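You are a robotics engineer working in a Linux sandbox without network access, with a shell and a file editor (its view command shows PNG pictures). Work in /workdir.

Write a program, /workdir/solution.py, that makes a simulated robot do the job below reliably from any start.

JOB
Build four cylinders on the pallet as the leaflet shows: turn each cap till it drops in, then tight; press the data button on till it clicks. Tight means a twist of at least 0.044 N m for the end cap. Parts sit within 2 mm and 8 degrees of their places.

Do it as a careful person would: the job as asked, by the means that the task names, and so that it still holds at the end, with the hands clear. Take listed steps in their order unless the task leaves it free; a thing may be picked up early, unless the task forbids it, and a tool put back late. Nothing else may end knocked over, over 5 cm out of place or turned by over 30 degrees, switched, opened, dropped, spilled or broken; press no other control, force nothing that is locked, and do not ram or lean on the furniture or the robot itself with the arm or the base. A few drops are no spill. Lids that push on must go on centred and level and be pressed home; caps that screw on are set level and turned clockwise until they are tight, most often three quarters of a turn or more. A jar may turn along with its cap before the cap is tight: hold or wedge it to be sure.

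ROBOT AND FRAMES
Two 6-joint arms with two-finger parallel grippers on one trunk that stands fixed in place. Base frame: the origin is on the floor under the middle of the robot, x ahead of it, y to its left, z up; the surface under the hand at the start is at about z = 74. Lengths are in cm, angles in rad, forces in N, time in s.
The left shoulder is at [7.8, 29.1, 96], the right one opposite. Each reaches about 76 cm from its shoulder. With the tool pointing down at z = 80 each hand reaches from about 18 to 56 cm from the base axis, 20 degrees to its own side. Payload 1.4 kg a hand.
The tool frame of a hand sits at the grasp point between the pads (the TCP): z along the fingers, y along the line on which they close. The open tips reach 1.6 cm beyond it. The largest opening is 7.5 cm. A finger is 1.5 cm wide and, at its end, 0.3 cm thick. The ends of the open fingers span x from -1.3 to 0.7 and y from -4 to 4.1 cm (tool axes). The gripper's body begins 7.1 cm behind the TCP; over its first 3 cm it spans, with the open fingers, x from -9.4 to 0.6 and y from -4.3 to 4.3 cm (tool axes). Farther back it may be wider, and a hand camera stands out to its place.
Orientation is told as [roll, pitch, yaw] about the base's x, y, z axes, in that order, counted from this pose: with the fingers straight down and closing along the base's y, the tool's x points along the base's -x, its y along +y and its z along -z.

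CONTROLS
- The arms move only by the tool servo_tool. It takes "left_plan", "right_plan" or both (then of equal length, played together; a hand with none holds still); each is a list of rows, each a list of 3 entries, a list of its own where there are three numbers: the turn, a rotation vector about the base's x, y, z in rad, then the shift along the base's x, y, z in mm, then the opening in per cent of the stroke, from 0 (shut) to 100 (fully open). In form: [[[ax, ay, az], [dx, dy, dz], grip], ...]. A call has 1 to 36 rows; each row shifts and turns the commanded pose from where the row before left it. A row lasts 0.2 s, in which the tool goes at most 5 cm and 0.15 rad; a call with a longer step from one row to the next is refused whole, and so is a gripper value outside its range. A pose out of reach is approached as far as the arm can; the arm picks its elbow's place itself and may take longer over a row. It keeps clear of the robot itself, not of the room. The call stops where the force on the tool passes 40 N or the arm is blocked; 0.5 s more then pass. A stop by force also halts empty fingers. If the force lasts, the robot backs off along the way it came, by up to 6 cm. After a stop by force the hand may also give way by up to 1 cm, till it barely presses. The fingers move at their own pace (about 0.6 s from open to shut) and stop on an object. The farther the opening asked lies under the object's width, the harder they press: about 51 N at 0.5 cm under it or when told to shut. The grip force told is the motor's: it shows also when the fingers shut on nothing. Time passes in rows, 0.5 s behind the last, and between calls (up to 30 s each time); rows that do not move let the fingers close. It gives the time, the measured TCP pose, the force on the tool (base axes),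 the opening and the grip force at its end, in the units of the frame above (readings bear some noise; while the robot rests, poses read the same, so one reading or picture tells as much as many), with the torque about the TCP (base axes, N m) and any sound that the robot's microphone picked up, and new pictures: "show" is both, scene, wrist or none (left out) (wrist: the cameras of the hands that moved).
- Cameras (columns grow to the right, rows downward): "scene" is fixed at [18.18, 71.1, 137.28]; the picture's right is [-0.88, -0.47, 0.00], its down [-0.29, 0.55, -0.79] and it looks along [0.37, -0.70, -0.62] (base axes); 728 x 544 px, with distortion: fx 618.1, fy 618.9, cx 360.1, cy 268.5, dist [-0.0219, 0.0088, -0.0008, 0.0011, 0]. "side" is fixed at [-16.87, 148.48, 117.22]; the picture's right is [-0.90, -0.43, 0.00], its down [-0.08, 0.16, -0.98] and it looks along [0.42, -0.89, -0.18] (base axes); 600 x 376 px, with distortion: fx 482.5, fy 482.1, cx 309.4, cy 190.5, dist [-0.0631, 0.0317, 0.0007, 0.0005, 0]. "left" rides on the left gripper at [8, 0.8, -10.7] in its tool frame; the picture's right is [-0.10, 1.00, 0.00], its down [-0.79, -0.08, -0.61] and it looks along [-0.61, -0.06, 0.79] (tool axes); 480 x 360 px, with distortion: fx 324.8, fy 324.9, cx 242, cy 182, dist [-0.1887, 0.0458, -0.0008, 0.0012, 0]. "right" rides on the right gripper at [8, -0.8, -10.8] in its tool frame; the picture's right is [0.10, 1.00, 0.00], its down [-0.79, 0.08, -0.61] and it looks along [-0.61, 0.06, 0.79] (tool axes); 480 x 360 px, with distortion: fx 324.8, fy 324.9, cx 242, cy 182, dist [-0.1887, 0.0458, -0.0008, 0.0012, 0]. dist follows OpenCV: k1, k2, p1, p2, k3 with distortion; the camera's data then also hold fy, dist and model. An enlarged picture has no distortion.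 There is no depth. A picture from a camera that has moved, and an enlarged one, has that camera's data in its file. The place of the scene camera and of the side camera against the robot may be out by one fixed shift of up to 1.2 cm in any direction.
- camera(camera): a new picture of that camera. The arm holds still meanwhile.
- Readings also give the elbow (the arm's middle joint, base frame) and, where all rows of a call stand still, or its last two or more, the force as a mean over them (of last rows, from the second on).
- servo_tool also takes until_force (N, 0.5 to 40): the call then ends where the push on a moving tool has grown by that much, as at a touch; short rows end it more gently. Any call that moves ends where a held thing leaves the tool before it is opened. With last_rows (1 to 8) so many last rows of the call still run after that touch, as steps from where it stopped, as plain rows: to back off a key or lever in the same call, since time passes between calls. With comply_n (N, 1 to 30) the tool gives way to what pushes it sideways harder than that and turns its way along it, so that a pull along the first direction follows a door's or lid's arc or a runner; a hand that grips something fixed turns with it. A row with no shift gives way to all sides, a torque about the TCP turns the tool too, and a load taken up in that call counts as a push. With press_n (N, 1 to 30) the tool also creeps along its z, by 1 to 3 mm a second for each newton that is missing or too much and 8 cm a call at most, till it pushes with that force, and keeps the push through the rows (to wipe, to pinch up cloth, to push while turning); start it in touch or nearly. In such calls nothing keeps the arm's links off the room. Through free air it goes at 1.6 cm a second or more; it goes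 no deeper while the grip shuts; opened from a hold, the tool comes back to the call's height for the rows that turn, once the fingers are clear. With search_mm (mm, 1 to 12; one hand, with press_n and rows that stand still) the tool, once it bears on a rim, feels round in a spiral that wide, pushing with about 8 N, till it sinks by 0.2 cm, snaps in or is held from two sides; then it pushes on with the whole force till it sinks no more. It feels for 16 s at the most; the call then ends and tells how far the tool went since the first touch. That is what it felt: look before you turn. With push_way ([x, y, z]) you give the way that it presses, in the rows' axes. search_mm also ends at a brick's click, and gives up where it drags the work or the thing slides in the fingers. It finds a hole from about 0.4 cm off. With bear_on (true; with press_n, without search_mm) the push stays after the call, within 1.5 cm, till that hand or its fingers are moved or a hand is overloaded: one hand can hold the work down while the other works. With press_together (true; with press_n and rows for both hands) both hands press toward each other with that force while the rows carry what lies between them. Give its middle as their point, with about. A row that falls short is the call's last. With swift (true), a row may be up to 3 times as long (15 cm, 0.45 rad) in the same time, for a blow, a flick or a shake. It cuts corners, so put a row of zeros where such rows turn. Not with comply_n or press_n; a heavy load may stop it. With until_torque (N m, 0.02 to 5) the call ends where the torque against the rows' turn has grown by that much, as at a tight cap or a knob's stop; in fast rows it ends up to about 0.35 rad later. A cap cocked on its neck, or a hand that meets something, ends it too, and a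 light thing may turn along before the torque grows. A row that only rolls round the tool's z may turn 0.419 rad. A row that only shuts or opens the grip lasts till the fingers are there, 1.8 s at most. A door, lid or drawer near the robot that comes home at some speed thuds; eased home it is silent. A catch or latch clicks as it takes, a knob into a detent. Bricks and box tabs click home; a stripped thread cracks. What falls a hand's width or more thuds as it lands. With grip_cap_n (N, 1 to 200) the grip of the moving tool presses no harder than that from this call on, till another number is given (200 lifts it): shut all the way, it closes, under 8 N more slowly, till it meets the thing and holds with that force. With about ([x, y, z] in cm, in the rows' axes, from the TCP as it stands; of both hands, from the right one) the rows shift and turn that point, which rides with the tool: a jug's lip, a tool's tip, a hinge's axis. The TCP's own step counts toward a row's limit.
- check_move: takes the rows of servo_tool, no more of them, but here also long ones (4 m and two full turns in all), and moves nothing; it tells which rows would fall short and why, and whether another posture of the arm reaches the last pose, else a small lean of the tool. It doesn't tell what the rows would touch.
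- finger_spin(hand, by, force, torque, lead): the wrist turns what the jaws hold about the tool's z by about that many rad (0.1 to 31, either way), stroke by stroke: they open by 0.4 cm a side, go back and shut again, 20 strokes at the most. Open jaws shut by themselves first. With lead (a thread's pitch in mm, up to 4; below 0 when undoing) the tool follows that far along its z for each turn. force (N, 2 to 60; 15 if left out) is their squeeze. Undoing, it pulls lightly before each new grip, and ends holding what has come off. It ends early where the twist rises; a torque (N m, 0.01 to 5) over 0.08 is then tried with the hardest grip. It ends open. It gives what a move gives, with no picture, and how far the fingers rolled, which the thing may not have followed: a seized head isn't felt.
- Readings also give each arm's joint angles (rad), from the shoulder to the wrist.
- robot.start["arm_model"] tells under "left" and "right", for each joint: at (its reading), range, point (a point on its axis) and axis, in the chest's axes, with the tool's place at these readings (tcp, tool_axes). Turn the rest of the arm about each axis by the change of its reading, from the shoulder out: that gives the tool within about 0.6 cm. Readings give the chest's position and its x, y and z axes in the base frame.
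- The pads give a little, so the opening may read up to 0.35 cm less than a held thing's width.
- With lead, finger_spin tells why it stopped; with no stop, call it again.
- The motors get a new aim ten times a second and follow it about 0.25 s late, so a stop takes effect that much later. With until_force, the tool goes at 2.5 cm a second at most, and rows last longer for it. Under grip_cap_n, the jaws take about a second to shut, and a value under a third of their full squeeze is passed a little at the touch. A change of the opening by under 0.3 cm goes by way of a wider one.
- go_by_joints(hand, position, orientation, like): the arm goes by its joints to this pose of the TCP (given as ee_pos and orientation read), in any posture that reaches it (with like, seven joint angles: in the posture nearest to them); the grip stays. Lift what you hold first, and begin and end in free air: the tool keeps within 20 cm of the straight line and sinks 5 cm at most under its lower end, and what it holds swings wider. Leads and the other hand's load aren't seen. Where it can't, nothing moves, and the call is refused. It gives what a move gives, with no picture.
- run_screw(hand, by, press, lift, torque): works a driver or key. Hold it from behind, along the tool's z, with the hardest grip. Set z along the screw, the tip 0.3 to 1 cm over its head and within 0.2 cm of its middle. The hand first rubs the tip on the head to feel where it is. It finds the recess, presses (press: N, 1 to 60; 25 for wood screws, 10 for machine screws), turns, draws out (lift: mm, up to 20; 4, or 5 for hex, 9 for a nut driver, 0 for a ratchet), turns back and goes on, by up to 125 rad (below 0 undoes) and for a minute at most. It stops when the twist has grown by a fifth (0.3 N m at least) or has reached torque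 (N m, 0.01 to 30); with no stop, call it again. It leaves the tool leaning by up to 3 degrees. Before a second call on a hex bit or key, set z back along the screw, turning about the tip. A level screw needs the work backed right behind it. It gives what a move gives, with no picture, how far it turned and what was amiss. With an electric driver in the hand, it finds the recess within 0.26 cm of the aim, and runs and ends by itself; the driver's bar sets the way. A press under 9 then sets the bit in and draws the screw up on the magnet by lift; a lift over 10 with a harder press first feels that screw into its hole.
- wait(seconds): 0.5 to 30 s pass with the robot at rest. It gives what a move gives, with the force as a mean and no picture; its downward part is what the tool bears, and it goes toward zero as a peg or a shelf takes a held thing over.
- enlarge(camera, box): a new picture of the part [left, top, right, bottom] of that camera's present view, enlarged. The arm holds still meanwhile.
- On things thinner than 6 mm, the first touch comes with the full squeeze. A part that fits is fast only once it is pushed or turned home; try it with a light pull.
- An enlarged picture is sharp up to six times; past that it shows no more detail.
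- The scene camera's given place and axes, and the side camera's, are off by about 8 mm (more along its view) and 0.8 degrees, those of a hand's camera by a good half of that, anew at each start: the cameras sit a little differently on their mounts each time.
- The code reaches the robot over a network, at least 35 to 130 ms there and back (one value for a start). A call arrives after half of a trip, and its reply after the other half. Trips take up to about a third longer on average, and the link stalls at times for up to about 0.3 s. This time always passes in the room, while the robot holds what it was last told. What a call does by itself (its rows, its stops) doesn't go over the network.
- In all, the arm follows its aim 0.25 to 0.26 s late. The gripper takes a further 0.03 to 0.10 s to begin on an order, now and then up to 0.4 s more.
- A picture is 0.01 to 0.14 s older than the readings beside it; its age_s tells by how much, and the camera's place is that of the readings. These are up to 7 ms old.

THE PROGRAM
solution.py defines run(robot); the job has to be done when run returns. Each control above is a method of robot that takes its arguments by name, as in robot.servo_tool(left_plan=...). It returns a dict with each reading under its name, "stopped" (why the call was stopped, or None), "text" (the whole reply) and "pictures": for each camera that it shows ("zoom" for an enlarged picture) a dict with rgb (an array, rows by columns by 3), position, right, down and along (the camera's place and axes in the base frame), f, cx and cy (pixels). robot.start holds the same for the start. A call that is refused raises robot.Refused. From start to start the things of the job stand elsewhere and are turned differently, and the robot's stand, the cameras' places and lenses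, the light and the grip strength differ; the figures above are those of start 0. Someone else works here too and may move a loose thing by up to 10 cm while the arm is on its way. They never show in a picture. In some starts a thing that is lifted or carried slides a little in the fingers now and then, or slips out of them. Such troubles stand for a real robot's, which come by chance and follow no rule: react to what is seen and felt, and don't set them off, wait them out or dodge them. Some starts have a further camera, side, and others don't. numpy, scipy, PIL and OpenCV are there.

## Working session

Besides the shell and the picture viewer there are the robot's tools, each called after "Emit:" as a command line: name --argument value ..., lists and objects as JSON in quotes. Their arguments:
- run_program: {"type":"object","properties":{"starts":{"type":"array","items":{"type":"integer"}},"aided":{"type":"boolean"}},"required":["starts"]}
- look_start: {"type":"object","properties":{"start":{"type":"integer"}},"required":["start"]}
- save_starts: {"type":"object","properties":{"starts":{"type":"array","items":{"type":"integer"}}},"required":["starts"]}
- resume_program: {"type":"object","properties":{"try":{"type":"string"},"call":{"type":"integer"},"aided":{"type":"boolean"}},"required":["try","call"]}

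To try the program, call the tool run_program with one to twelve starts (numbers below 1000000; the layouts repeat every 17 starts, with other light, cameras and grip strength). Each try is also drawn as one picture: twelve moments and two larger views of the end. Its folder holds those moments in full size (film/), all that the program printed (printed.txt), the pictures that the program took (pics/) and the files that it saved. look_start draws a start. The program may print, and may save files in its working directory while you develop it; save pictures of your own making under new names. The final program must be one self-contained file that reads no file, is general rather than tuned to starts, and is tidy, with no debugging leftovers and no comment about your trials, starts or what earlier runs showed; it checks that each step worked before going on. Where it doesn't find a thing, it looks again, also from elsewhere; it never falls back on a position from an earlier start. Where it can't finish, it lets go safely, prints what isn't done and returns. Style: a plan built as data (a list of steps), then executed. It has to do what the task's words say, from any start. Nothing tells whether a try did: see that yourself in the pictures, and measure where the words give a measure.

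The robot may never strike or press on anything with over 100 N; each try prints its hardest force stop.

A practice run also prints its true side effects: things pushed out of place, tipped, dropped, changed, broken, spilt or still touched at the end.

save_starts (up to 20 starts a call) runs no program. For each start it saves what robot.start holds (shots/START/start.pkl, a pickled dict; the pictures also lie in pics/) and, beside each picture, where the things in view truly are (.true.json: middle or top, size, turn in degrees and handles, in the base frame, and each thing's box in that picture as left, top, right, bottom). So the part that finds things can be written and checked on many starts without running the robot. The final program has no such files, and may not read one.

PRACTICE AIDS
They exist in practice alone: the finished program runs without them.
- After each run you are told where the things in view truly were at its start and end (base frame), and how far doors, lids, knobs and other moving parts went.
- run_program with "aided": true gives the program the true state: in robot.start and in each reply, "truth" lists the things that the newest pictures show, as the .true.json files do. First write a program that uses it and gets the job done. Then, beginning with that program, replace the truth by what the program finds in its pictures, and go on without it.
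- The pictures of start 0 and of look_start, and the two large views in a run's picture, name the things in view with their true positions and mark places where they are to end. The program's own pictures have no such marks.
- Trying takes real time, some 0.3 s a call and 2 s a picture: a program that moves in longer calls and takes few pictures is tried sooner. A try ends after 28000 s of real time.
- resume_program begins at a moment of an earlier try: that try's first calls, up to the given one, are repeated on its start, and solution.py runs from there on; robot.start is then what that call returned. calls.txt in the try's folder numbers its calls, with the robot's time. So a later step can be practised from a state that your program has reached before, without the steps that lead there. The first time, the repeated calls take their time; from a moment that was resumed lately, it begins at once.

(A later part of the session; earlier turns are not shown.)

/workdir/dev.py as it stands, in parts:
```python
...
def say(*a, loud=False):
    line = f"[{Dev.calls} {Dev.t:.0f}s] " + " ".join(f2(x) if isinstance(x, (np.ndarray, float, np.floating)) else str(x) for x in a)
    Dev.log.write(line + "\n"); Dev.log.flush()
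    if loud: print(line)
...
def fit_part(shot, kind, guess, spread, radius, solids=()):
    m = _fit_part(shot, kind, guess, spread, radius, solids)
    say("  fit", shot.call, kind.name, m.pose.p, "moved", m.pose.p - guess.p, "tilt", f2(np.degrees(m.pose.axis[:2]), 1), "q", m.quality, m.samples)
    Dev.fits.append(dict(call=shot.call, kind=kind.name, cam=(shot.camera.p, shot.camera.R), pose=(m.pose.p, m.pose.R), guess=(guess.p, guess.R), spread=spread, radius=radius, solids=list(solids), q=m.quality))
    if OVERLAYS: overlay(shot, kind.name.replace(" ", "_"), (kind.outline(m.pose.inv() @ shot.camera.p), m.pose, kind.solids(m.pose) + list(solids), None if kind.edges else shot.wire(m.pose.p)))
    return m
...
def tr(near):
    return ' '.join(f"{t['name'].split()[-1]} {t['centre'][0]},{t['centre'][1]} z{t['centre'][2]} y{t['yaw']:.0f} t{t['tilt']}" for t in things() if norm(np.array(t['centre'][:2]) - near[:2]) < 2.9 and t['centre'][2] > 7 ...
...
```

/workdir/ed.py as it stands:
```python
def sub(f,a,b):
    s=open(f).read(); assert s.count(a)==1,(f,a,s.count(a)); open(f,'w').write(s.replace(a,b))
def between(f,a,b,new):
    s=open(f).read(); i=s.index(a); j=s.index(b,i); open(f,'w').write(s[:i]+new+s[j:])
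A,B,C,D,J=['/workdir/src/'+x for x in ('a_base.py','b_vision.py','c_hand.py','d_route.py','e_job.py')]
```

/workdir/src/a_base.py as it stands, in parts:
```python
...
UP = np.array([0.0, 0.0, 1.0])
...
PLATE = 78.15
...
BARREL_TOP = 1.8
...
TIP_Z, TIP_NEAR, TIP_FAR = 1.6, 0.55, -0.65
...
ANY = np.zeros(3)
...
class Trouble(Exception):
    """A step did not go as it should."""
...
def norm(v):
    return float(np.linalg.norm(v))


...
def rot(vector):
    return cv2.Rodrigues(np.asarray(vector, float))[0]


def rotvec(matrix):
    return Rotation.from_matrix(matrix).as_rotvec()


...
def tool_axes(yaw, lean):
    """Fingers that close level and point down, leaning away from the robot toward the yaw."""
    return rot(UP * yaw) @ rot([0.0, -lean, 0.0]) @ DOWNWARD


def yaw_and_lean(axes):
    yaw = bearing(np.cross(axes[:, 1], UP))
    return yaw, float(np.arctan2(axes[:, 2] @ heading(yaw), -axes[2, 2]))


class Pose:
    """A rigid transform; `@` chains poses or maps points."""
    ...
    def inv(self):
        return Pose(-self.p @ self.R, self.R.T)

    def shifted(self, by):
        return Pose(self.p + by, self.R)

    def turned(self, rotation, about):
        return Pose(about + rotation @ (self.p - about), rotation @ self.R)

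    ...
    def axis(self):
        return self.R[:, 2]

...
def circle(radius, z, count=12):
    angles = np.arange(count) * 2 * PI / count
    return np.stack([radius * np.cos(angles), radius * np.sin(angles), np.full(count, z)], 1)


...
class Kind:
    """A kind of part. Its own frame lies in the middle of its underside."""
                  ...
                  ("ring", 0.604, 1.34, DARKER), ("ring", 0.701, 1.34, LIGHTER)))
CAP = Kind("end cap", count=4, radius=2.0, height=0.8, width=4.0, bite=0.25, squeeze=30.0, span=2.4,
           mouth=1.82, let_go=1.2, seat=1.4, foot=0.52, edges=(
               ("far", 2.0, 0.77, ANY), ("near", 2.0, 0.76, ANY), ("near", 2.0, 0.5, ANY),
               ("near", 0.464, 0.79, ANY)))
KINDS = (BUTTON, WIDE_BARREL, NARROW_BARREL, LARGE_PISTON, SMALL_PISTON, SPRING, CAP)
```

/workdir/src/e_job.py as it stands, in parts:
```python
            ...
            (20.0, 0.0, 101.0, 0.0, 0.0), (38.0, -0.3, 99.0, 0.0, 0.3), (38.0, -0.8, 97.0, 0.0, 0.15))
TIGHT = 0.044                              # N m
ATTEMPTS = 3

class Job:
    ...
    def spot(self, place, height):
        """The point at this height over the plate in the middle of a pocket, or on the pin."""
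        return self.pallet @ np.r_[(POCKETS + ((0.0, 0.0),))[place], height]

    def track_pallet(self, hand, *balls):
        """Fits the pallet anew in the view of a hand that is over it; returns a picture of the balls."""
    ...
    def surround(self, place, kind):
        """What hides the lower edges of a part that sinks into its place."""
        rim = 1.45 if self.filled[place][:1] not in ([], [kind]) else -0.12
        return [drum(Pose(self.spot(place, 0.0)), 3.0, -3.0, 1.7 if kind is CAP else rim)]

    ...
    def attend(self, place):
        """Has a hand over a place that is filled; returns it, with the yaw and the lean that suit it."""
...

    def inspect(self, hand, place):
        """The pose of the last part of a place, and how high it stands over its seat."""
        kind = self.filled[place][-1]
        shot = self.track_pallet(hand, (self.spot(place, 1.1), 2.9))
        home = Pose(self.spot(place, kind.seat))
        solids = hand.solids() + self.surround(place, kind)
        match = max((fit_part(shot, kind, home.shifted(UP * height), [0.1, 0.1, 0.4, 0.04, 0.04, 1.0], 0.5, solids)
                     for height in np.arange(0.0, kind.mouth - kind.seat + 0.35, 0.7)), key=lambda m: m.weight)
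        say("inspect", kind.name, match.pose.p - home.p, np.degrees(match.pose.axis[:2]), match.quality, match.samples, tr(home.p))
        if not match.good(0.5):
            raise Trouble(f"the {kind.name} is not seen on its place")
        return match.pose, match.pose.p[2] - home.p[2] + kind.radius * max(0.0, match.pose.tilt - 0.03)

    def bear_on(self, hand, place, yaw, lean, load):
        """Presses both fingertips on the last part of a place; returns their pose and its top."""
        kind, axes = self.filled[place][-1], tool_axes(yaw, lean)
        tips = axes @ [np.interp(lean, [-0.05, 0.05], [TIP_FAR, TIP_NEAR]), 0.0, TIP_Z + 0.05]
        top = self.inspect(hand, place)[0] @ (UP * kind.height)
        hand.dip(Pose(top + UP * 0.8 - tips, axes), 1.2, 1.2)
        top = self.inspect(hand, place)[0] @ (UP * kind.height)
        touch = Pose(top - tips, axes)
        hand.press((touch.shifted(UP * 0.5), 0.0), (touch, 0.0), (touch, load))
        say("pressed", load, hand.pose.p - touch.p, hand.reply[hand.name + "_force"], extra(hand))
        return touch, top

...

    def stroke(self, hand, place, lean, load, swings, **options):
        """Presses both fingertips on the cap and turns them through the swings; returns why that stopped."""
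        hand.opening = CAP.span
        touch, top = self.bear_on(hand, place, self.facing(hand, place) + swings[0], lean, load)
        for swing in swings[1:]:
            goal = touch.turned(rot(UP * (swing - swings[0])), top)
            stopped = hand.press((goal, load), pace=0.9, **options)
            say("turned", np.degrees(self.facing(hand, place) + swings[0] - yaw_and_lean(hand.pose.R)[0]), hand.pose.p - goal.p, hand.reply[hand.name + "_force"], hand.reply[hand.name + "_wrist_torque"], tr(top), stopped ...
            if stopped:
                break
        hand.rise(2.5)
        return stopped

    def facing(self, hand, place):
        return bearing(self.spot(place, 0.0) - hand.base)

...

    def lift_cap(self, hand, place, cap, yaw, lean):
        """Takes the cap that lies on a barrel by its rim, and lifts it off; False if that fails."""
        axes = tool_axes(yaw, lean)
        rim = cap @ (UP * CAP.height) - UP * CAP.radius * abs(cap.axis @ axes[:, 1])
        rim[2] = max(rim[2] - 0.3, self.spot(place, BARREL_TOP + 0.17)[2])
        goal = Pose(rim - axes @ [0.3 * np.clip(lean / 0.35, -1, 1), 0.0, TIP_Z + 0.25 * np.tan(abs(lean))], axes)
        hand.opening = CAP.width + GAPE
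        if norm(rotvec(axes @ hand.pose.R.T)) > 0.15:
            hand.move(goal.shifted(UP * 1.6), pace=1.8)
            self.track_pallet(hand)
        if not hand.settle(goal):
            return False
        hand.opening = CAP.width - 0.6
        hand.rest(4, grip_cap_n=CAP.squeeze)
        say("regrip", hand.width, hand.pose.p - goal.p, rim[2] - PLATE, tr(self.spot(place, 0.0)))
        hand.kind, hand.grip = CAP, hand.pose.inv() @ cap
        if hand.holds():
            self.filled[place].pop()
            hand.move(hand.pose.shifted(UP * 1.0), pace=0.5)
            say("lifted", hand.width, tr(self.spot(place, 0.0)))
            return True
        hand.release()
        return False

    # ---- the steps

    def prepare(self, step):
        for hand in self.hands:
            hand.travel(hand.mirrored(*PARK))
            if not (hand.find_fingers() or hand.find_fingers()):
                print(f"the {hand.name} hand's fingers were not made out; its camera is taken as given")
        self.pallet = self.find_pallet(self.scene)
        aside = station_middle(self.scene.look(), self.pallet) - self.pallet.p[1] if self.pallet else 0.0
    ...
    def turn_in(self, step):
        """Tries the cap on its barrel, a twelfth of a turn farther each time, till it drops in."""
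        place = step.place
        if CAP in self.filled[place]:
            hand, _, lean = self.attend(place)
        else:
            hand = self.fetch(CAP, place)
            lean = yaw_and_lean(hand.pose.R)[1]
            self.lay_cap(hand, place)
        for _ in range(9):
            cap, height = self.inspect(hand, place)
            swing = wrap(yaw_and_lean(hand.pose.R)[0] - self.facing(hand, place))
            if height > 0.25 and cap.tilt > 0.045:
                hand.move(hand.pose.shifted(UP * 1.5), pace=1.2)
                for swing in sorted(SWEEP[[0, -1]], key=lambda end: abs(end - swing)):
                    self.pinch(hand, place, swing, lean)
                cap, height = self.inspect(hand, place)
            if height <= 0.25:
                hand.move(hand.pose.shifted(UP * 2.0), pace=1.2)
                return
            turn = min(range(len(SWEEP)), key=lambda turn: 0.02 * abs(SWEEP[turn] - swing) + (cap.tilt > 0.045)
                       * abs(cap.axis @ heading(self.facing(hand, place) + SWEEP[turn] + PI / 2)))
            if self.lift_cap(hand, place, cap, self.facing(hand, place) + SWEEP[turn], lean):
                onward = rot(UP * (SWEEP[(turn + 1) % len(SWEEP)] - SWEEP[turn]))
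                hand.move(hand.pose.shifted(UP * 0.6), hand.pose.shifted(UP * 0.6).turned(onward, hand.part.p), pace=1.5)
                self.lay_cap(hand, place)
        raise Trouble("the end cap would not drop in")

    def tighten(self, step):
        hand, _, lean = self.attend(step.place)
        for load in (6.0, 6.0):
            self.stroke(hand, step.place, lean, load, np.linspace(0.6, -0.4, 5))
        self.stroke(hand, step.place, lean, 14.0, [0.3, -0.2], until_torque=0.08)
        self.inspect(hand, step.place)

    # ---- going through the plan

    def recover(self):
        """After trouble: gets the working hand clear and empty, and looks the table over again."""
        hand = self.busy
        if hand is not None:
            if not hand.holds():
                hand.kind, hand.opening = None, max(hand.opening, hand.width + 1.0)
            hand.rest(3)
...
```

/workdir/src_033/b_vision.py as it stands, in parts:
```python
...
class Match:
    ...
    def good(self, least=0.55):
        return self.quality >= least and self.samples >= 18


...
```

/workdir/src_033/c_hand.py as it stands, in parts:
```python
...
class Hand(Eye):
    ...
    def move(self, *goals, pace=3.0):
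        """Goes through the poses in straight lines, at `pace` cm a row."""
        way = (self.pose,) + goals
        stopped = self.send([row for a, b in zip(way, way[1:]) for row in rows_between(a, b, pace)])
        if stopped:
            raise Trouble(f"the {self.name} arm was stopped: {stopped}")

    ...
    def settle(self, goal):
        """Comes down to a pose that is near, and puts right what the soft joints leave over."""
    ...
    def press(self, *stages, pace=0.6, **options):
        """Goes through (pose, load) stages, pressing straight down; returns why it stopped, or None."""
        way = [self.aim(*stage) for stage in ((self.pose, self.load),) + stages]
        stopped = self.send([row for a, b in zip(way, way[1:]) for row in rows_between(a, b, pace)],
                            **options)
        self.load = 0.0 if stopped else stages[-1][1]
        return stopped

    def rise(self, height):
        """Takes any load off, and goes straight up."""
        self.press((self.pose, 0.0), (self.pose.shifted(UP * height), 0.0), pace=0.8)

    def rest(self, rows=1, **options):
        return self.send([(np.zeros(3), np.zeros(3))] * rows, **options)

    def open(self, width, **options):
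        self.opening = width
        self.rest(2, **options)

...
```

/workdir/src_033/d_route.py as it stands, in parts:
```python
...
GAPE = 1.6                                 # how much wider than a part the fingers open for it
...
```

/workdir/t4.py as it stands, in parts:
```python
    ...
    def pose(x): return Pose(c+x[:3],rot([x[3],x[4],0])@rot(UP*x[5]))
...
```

```bash
cd /workdir; python3 - <<'EOF'
exec(open('ed.py').read())
between(A,'CAP = Kind("end cap"','KINDS = (','''CAP = Kind("end cap", count=4, radius=2.0, height=0.8, width=4.0, bite=0.25, squeeze=30.0, span=2.0,
           mouth=1.82, let_go=1.82, seat=1.45, foot=0.47, edges=(
               ("far", 2.023, 0.778, ANY), ("near", 2.023, 0.755, ANY), ("near", 2.023, 0.45, ANY),
               ("near", 0.472, 0.77, ANY)))
''')
between(J,"    def inspect(","    def bear_on(",'''    def inspect(self, hand, place):
        """The pose of the last part of a place, and how high it stands over its seat."""
        kind = self.filled[place][-1]
        shot = self.track_pallet(hand, (self.spot(place, 1.1), 2.9))
        home = Pose(self.spot(place, kind.seat))
        solids = hand.solids() + self.surround(place, kind)
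        guesses = [home.shifted(UP * height) for height in np.arange(0.0, kind.mouth - kind.seat + 0.35, 0.7)]
        if kind is CAP:                    # off the middle, it lies with one side high
            guesses += [Pose(self.spot(place, kind.mouth - 0.05) + 0.15 * side, rot(0.095 * np.cross(side, UP)))
                        for side in circle(1.0, 0.0, 6)]
        match = max((fit_part(shot, kind, guess, [0.1, 0.1, 0.4, 0.04, 0.04, 1.0], 0.5, solids)
                     for guess in guesses), key=lambda m: m.weight)
        say("inspect", kind.name, match.pose.p - home.p, np.degrees(match.pose.axis[:2]), match.quality, match.samples, tr(home.p))
        if not match.good(0.5):
            raise Trouble(f"the {kind.name} is not seen on its place")
        return match.pose, match.pose.p[2] - home.p[2] + kind.radius * max(0.0, match.pose.tilt - 0.03)

''')
between(J,"    def stroke(","    def facing(",'''    def twist(self, hand, place, lean, load):
        """Presses both fingertips on the cap and turns them clockwise; True if the cap held them up."""
        touch, top = self.bear_on(hand, place, self.facing(hand, place) + 0.6, lean, load)
        for angle in np.linspace(0.3, 1.2, 4):
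            goal = touch.turned(rot(-UP * angle), top)
            stopped = hand.press((goal, load), pace=0.9, until_torque=TWIST)
            say("turned", np.degrees(self.facing(hand, place) + 0.6 - yaw_and_lean(hand.pose.R)[0]), hand.pose.p - goal.p, hand.reply[hand.name + "_force"], hand.reply[hand.name + "_wrist_torque"], tr(top), stopped)
            if stopped or norm((hand.pose.p - goal.p)[:2]) > 0.5:      # the tips must stay on the cap
                break
        hand.rise(2.5)
        return "torque" in (stopped or "")

''')
between(J,"    def lift_cap(","    # ---- the steps",'''    def lift_cap(self, hand, place, cap, yaw, lean):
        """Takes the cap that lies on a barrel by its rim, and lifts it off; False if that fails."""
        axes = tool_axes(yaw, lean)
        rim = cap @ (UP * CAP.height) - UP * CAP.radius * abs(cap.axis @ axes[:, 1])
        rim[2] = max(rim[2] - 0.22, self.spot(place, BARREL_TOP + 0.3)[2])
        goal = Pose(rim - axes @ [0.3 * np.clip(lean / 0.35, -1, 1), 0.0, TIP_Z + 0.25 * np.tan(abs(lean))], axes)
        hand.opening = CAP.width + GAPE
        if norm(rotvec(axes @ hand.pose.R.T)) > 0.15:
            hand.move(hand.pose.shifted(UP * max(0.0, goal.p[2] + 1.6 - hand.pose.p[2])),
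                      goal.shifted(UP * 1.6), pace=1.8)
            self.track_pallet(hand)
        for _ in range(3):
            if hand.settle(goal):
                hand.opening = CAP.width - 0.6
                hand.rest(4, grip_cap_n=CAP.squeeze)
                say("regrip", hand.width, hand.pose.p - goal.p, rim[2] - PLATE, tr(self.spot(place, 0.0)))
                if hand.width < CAP.width - 0.3:
                    goal = goal.shifted(-0.06 * UP)
                elif hand.pose.p[2] - goal.p[2] + rim[2] > self.spot(place, BARREL_TOP + 0.15)[2]:
                    hand.kind, hand.grip = self.filled[place].pop(), hand.pose.inv() @ cap
                    hand.move(hand.pose.shifted(UP * 1.0), pace=0.5)
                    say("lifted", hand.width, tr(self.spot(place, 0.0)))
                    return True
                hand.open(CAP.width + GAPE)                            # it missed, or has the barrel too
        return False

''')
between(J,"    def tighten(","    # ---- going through",'''    def tighten(self, step):
        """Turns the cap till it has twice in a row held the fingers up with more twist than is asked."""
        hand, _, lean = self.attend(step.place)
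        held = []
        for load in (14.0, 14.0, 14.0, 14.0, 17.0, 17.0, 20.0, 20.0):
            held.append(self.twist(hand, step.place, lean, load))
            if held[-2:] == [True, True]:
                break
        if self.inspect(hand, step.place)[1] > SUNK or held[-2:] != [True, True]:
            raise Trouble("the end cap did not get tight")

''')
sub(J,"TIGHT = 0.044                              # N m\n","TWIST = 1.6 * 0.044                        # N m: well over what counts as tight\nSUNK = 0.2                                 # a cap that stands no higher over its seat has dropped in\n")
s=open(J).read().replace("height > 0.25 and","height > SUNK and").replace("if height <= 0.25:","if height <= SUNK:"); open(J,'w').write(s)
EOF
grep -n "TROUBLE" runs/033_start2/log.txt; sed -n '/^\[32[0-8] /p;/^\[40[0-8] /p' runs/033_start2/log.txt | cut -c1-200
```

```text
637:[328 296s] TROUBLE the pallet is not where it was
807:[408 380s] TROUBLE the pallet is not where it was
872:[441 424s] TROUBLE the pallet is not where it was
940:[475 471s] TROUBLE the pallet is not where it was
[320 287s]   fit 320 narrow-bore barrel [44.55,-5.08,74.04] moved [-0.07,0.01,0.04] tilt [0.4,-1.1] q 0.92 165
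[320 287s]   level r q [0.588,0.754,0.0,1.424,0.691,1.541,-0.012] skew [2.4,-1.73,-0.44] sag 0.46 T
[321 289s]     r 4 d [0.21,-1.35,-3.34] w [0.01,0.01,-0.0] -> [44.28,-5.58,78.45] F [0.1,0.8,1.5] T [-0.06,0.03,-0.02] g 5.61 0.2  
[322 289s]   fit 322 narrow-bore barrel [44.53,-5.22,74.08] moved [-0.09,0.02,0.08] tilt [0.0,-0.2] q 0.84 167
[322 289s]   level r q [0.553,0.796,0.0,1.497,0.578,1.524,-0.037] skew [2.59,-1.62,-0.5] sag 0.38 T
[323 290s]     r 3 d [0.02,0.22,-1.95] w [0.01,0.01,0.0] -> [44.31,-5.47,76.49] F [-8.5,-2.7,1.1] T [-0.03,-0.11,-0.07] g 5.61 0.0  
[323 290s] grasp err [-0.03,-0.1,-0.03]
[324 292s]     r 6 d [0.0,0.0,0.0] w [0.0,0.0,0.0] -> [44.25,-5.43,76.39] F [0.1,0.4,0.6] T [-0.06,0.02,0.01] g 3.89 27.8 {'grip_cap_n': 30.0} 
[325 294s]     r 3 d [-0.3,-0.22,2.47] w [0.0,0.0,0.0] -> [43.86,-5.82,77.99] F [0.5,0.9,-0.9] T [-0.01,-0.01,-0.05] g 3.89 28.1  
[326 294s]   fit 326 narrow-bore barrel [44.15,-5.61,75.6] moved [-0.03,0.02,0.01] tilt [0.6,0.2] q 0.84 145
[326 294s] grip [0.12,0.0,1.49] [-0.29,0.0,-0.96] 3.89
[327 296s]     r 11 d [9.99,0.93,6.29] w [0.0,-0.02,-0.12] -> [53.59,-4.86,84.47] F [-4.7,-2.6,1.0] T [0.07,0.04,0.03] g 3.89 28.3  
[328 296s]   fit 328 pallet [58.09,-9.81,78.36] moved [-0.14,0.04,0.21] yaw 7.86 tilt [-0.1,-0.0] q 0.24 224
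[328 296s]   fit 328 pallet [61.17,-10.06,78.29] moved [-0.03,-0.17,0.14] yaw 16.15 tilt [2.4,0.2] q 0.41 254
[328 296s]   fit 328 pallet [61.29,-10.08,78.14] moved [0.12,-0.02,-0.15] yaw 15.63 tilt [3.2,1.9] q 0.4 254
[328 296s]   fit 328 pallet [61.28,-10.08,78.14] moved [-0.01,0.0,0.01] yaw 15.68 tilt [3.3,1.8] q 0.4 254
[328 296s]   fit 328 pallet [61.0,-9.83,78.3] moved [-0.17,0.03,0.15] yaw 14.49 tilt [0.4,-1.7] q 0.34 253
[328 296s]   fit 328 pallet [60.93,-9.83,78.37] moved [-0.07,-0.0,0.07] yaw 14.55 tilt [1.0,-1.6] q 0.35 251
[328 296s]   fit 328 pallet [60.67,-9.84,78.63] moved [-0.26,-0.01,0.26] yaw 14.82 tilt [3.2,-1.1] q 0.33 246
[328 296s]   fit 328 pallet [61.41,-9.8,77.9] moved [0.16,-0.15,-0.25] yaw 13.13 tilt [-0.4,-0.1] q 0.33 259
[328 296s]   fit 328 pallet [61.27,-9.91,78.0] moved [-0.14,-0.11,0.1] yaw 14.41 tilt [0.4,-0.5] q 0.35 259
[328 296s]   fit 328 pallet [61.24,-9.94,78.04] moved [-0.03,-0.03,0.04] yaw 14.74 tilt [0.6,-0.6] q 0.35 259
[328 296s]   fit 328 pallet [59.54,-8.74,78.4] moved [-0.57,0.11,0.25] yaw 2.7 tilt [1.2,0.1] q 0.32 241
[328 296s]   fit 328 pallet [59.47,-8.73,78.46] moved [-0.08,0.01,0.06] yaw 2.86 tilt [1.2,0.0] q 0.31 243
[328 296s]   fit 328 pallet [59.44,-8.72,78.53] moved [-0.03,0.01,0.06] yaw 2.87 tilt [1.4,-0.5] q 0.31 241
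[328 296s] TROUBLE the pallet is not where it was
[400 369s]     r 3 d [-0.73,-1.15,-3.29] w [0.01,0.01,-0.0] -> [41.76,5.24,78.74] F [9.4,10.2,-2.4] T [-0.05,0.0,-0.04] g 5.59 0.2  
[401 369s]   fit 401 wide-bore barrel [42.19,5.27,74.03] moved [-0.05,-0.0,0.03] tilt [0.3,-0.0] q 0.93 168
[401 369s]   level r q [0.761,1.105,0.0,0.894,0.97,1.513,-0.014] skew [3.29,-1.4,-0.53] sag -0.07 T
[402 370s]     r 3 d [0.31,-0.09,-1.77] w [0.01,0.0,-0.0] -> [42.23,5.23,77.61] F [2.6,2.5,1.1] T [-0.09,-0.01,-0.02] g 5.59 0.0  
[402 370s] grasp err [0.12,0.07,0.64]
[403 372s]     r 2 d [0.0,0.0,-0.6] w [0.0,0.0,0.0] -> [42.17,5.21,76.94] F [-7.8,-5.9,1.1] T [0.06,-0.04,-0.02] g 5.59 0.0  
[403 372s] grasp err [0.06,0.05,-0.03]
[404 374s]     r 6 d [0.0,0.0,0.0] w [0.0,0.0,0.0] -> [42.07,5.23,76.65] F [2.0,1.8,0.6] T [-0.02,0.0,0.03] g 3.92 29.6 {'grip_cap_n': 30.0} 
[405 375s]     r 3 d [-0.18,-0.19,2.49] w [0.0,0.0,0.0] -> [41.84,4.88,78.63] F [1.8,2.1,-0.3] T [0.01,-0.01,0.0] g 3.92 29.1  
[406 375s]   fit 406 wide-bore barrel [41.94,4.92,75.85] moved [-0.12,-0.01,-0.13] tilt [-0.2,0.3] q 0.88 153
[406 375s] grip [0.26,0.0,1.39] [-0.21,0.01,-0.98] 3.92
[407 380s]     r 20 d [14.04,-20.64,6.09] w [-0.0,0.0,-0.5] -> [55.45,-15.69,85.0] F [-5.2,-2.5,0.3] T [0.07,-0.04,0.04] g 3.92 29.0  right hand out of reach, approached as far as the arm can: row 20 
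[408 380s]   fit 408 pallet [58.62,-9.53,78.05] moved [0.01,0.11,-0.1] yaw 8.2 tilt [0.0,0.0] q 0.23 271
[408 380s]   fit 408 pallet [58.7,-9.66,78.35] moved [-0.21,0.05,0.2] yaw 13.89 tilt [-0.2,0.2] q 0.25 281
[408 380s]   fit 408 pallet [58.75,-9.65,78.34] moved [0.05,0.01,-0.01] yaw 13.83 tilt [-1.1,0.1] q 0.25 280
[408 380s]   fit 408 pallet [58.74,-9.65,78.32] moved [-0.01,0.0,-0.02] yaw 13.69 tilt [-0.8,0.3] q 0.23 281
[408 380s]   fit 408 pallet [56.18,-9.59,78.52] moved [-0.09,-0.15,0.37] yaw 3.94 tilt [-0.1,2.9] q 0.24 308
[408 380s]   fit 408 pallet [56.12,-9.67,78.7] moved [-0.06,-0.08,0.18] yaw 3.43 tilt [1.2,5.0] q 0.25 304
[408 380s]   fit 408 pallet [56.15,-9.63,78.68] moved [0.03,0.04,-0.02] yaw 2.75 tilt [0.8,5.9] q 0.25 304
[408 380s]   fit 408 pallet [59.75,-9.59,78.17] moved [0.04,-0.04,0.02] yaw 12.72 tilt [0.2,-1.2] q 0.26 245
[408 380s]   fit 408 pallet [59.83,-9.56,78.12] moved [0.08,0.03,-0.05] yaw 13.23 tilt [-0.6,-2.2] q 0.28 245
[408 380s]   fit 408 pallet [59.79,-9.57,78.17] moved [-0.04,-0.01,0.05] yaw 13.39 tilt [-0.2,-2.3] q 0.27 245
[408 380s]   fit 408 pallet [58.7,-9.66,78.37] moved [-0.08,0.09,0.22] yaw 13.99 tilt [-0.4,0.1] q 0.26 282
[408 380s]   fit 408 pallet [58.7,-9.68,78.53] moved [0.0,-0.02,0.16] yaw 13.35 tilt [-2.5,0.4] q 0.27 278
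[408 380s]   fit 408 pallet [58.7,-9.68,78.53] moved [0.0,-0.0,-0.0] yaw 13.32 tilt [-2.8,0.2] q 0.27 277
[408 380s] TROUBLE the pallet is not where it was
```

```bash
cd /workdir; ls; wc -l src/*.py
```

```text
an1.py
an2.py
an3.py
an4.py
an5.py
an6.py
an7.py
build.py
cal.py
cal1.py
cal2.pkl
cal2.py
cal3.py
dev.py
e1.py
e2.py
e3.py
e4.py
e5.py
ed.py
explib.py
fit0.py
geo1.py
geo2.py
geo3.py
geo4.py
geo5.py
kin.py
m.png
mont.py
offline.py
pics
runs
shots
showlog.py
sm.py
solution.py
src
src_031
src_033
st.py
start0
t1.py
t10.py
t11.pkl
t11.py
t2.py
t3.py
t4.py
t5.py
t6.py
t7.py
t8.py
t9.py
top.py
top2.py
view
vis0.py
x.py
x1.py
x2.py
x3.py
x4.py
x5.py
xlib.py
y1.py
y2.py
  324 src/a_base.py
  430 src/b_vision.py
  309 src/c_hand.py
  123 src/d_route.py
  506 src/e_job.py
 1692 total
```

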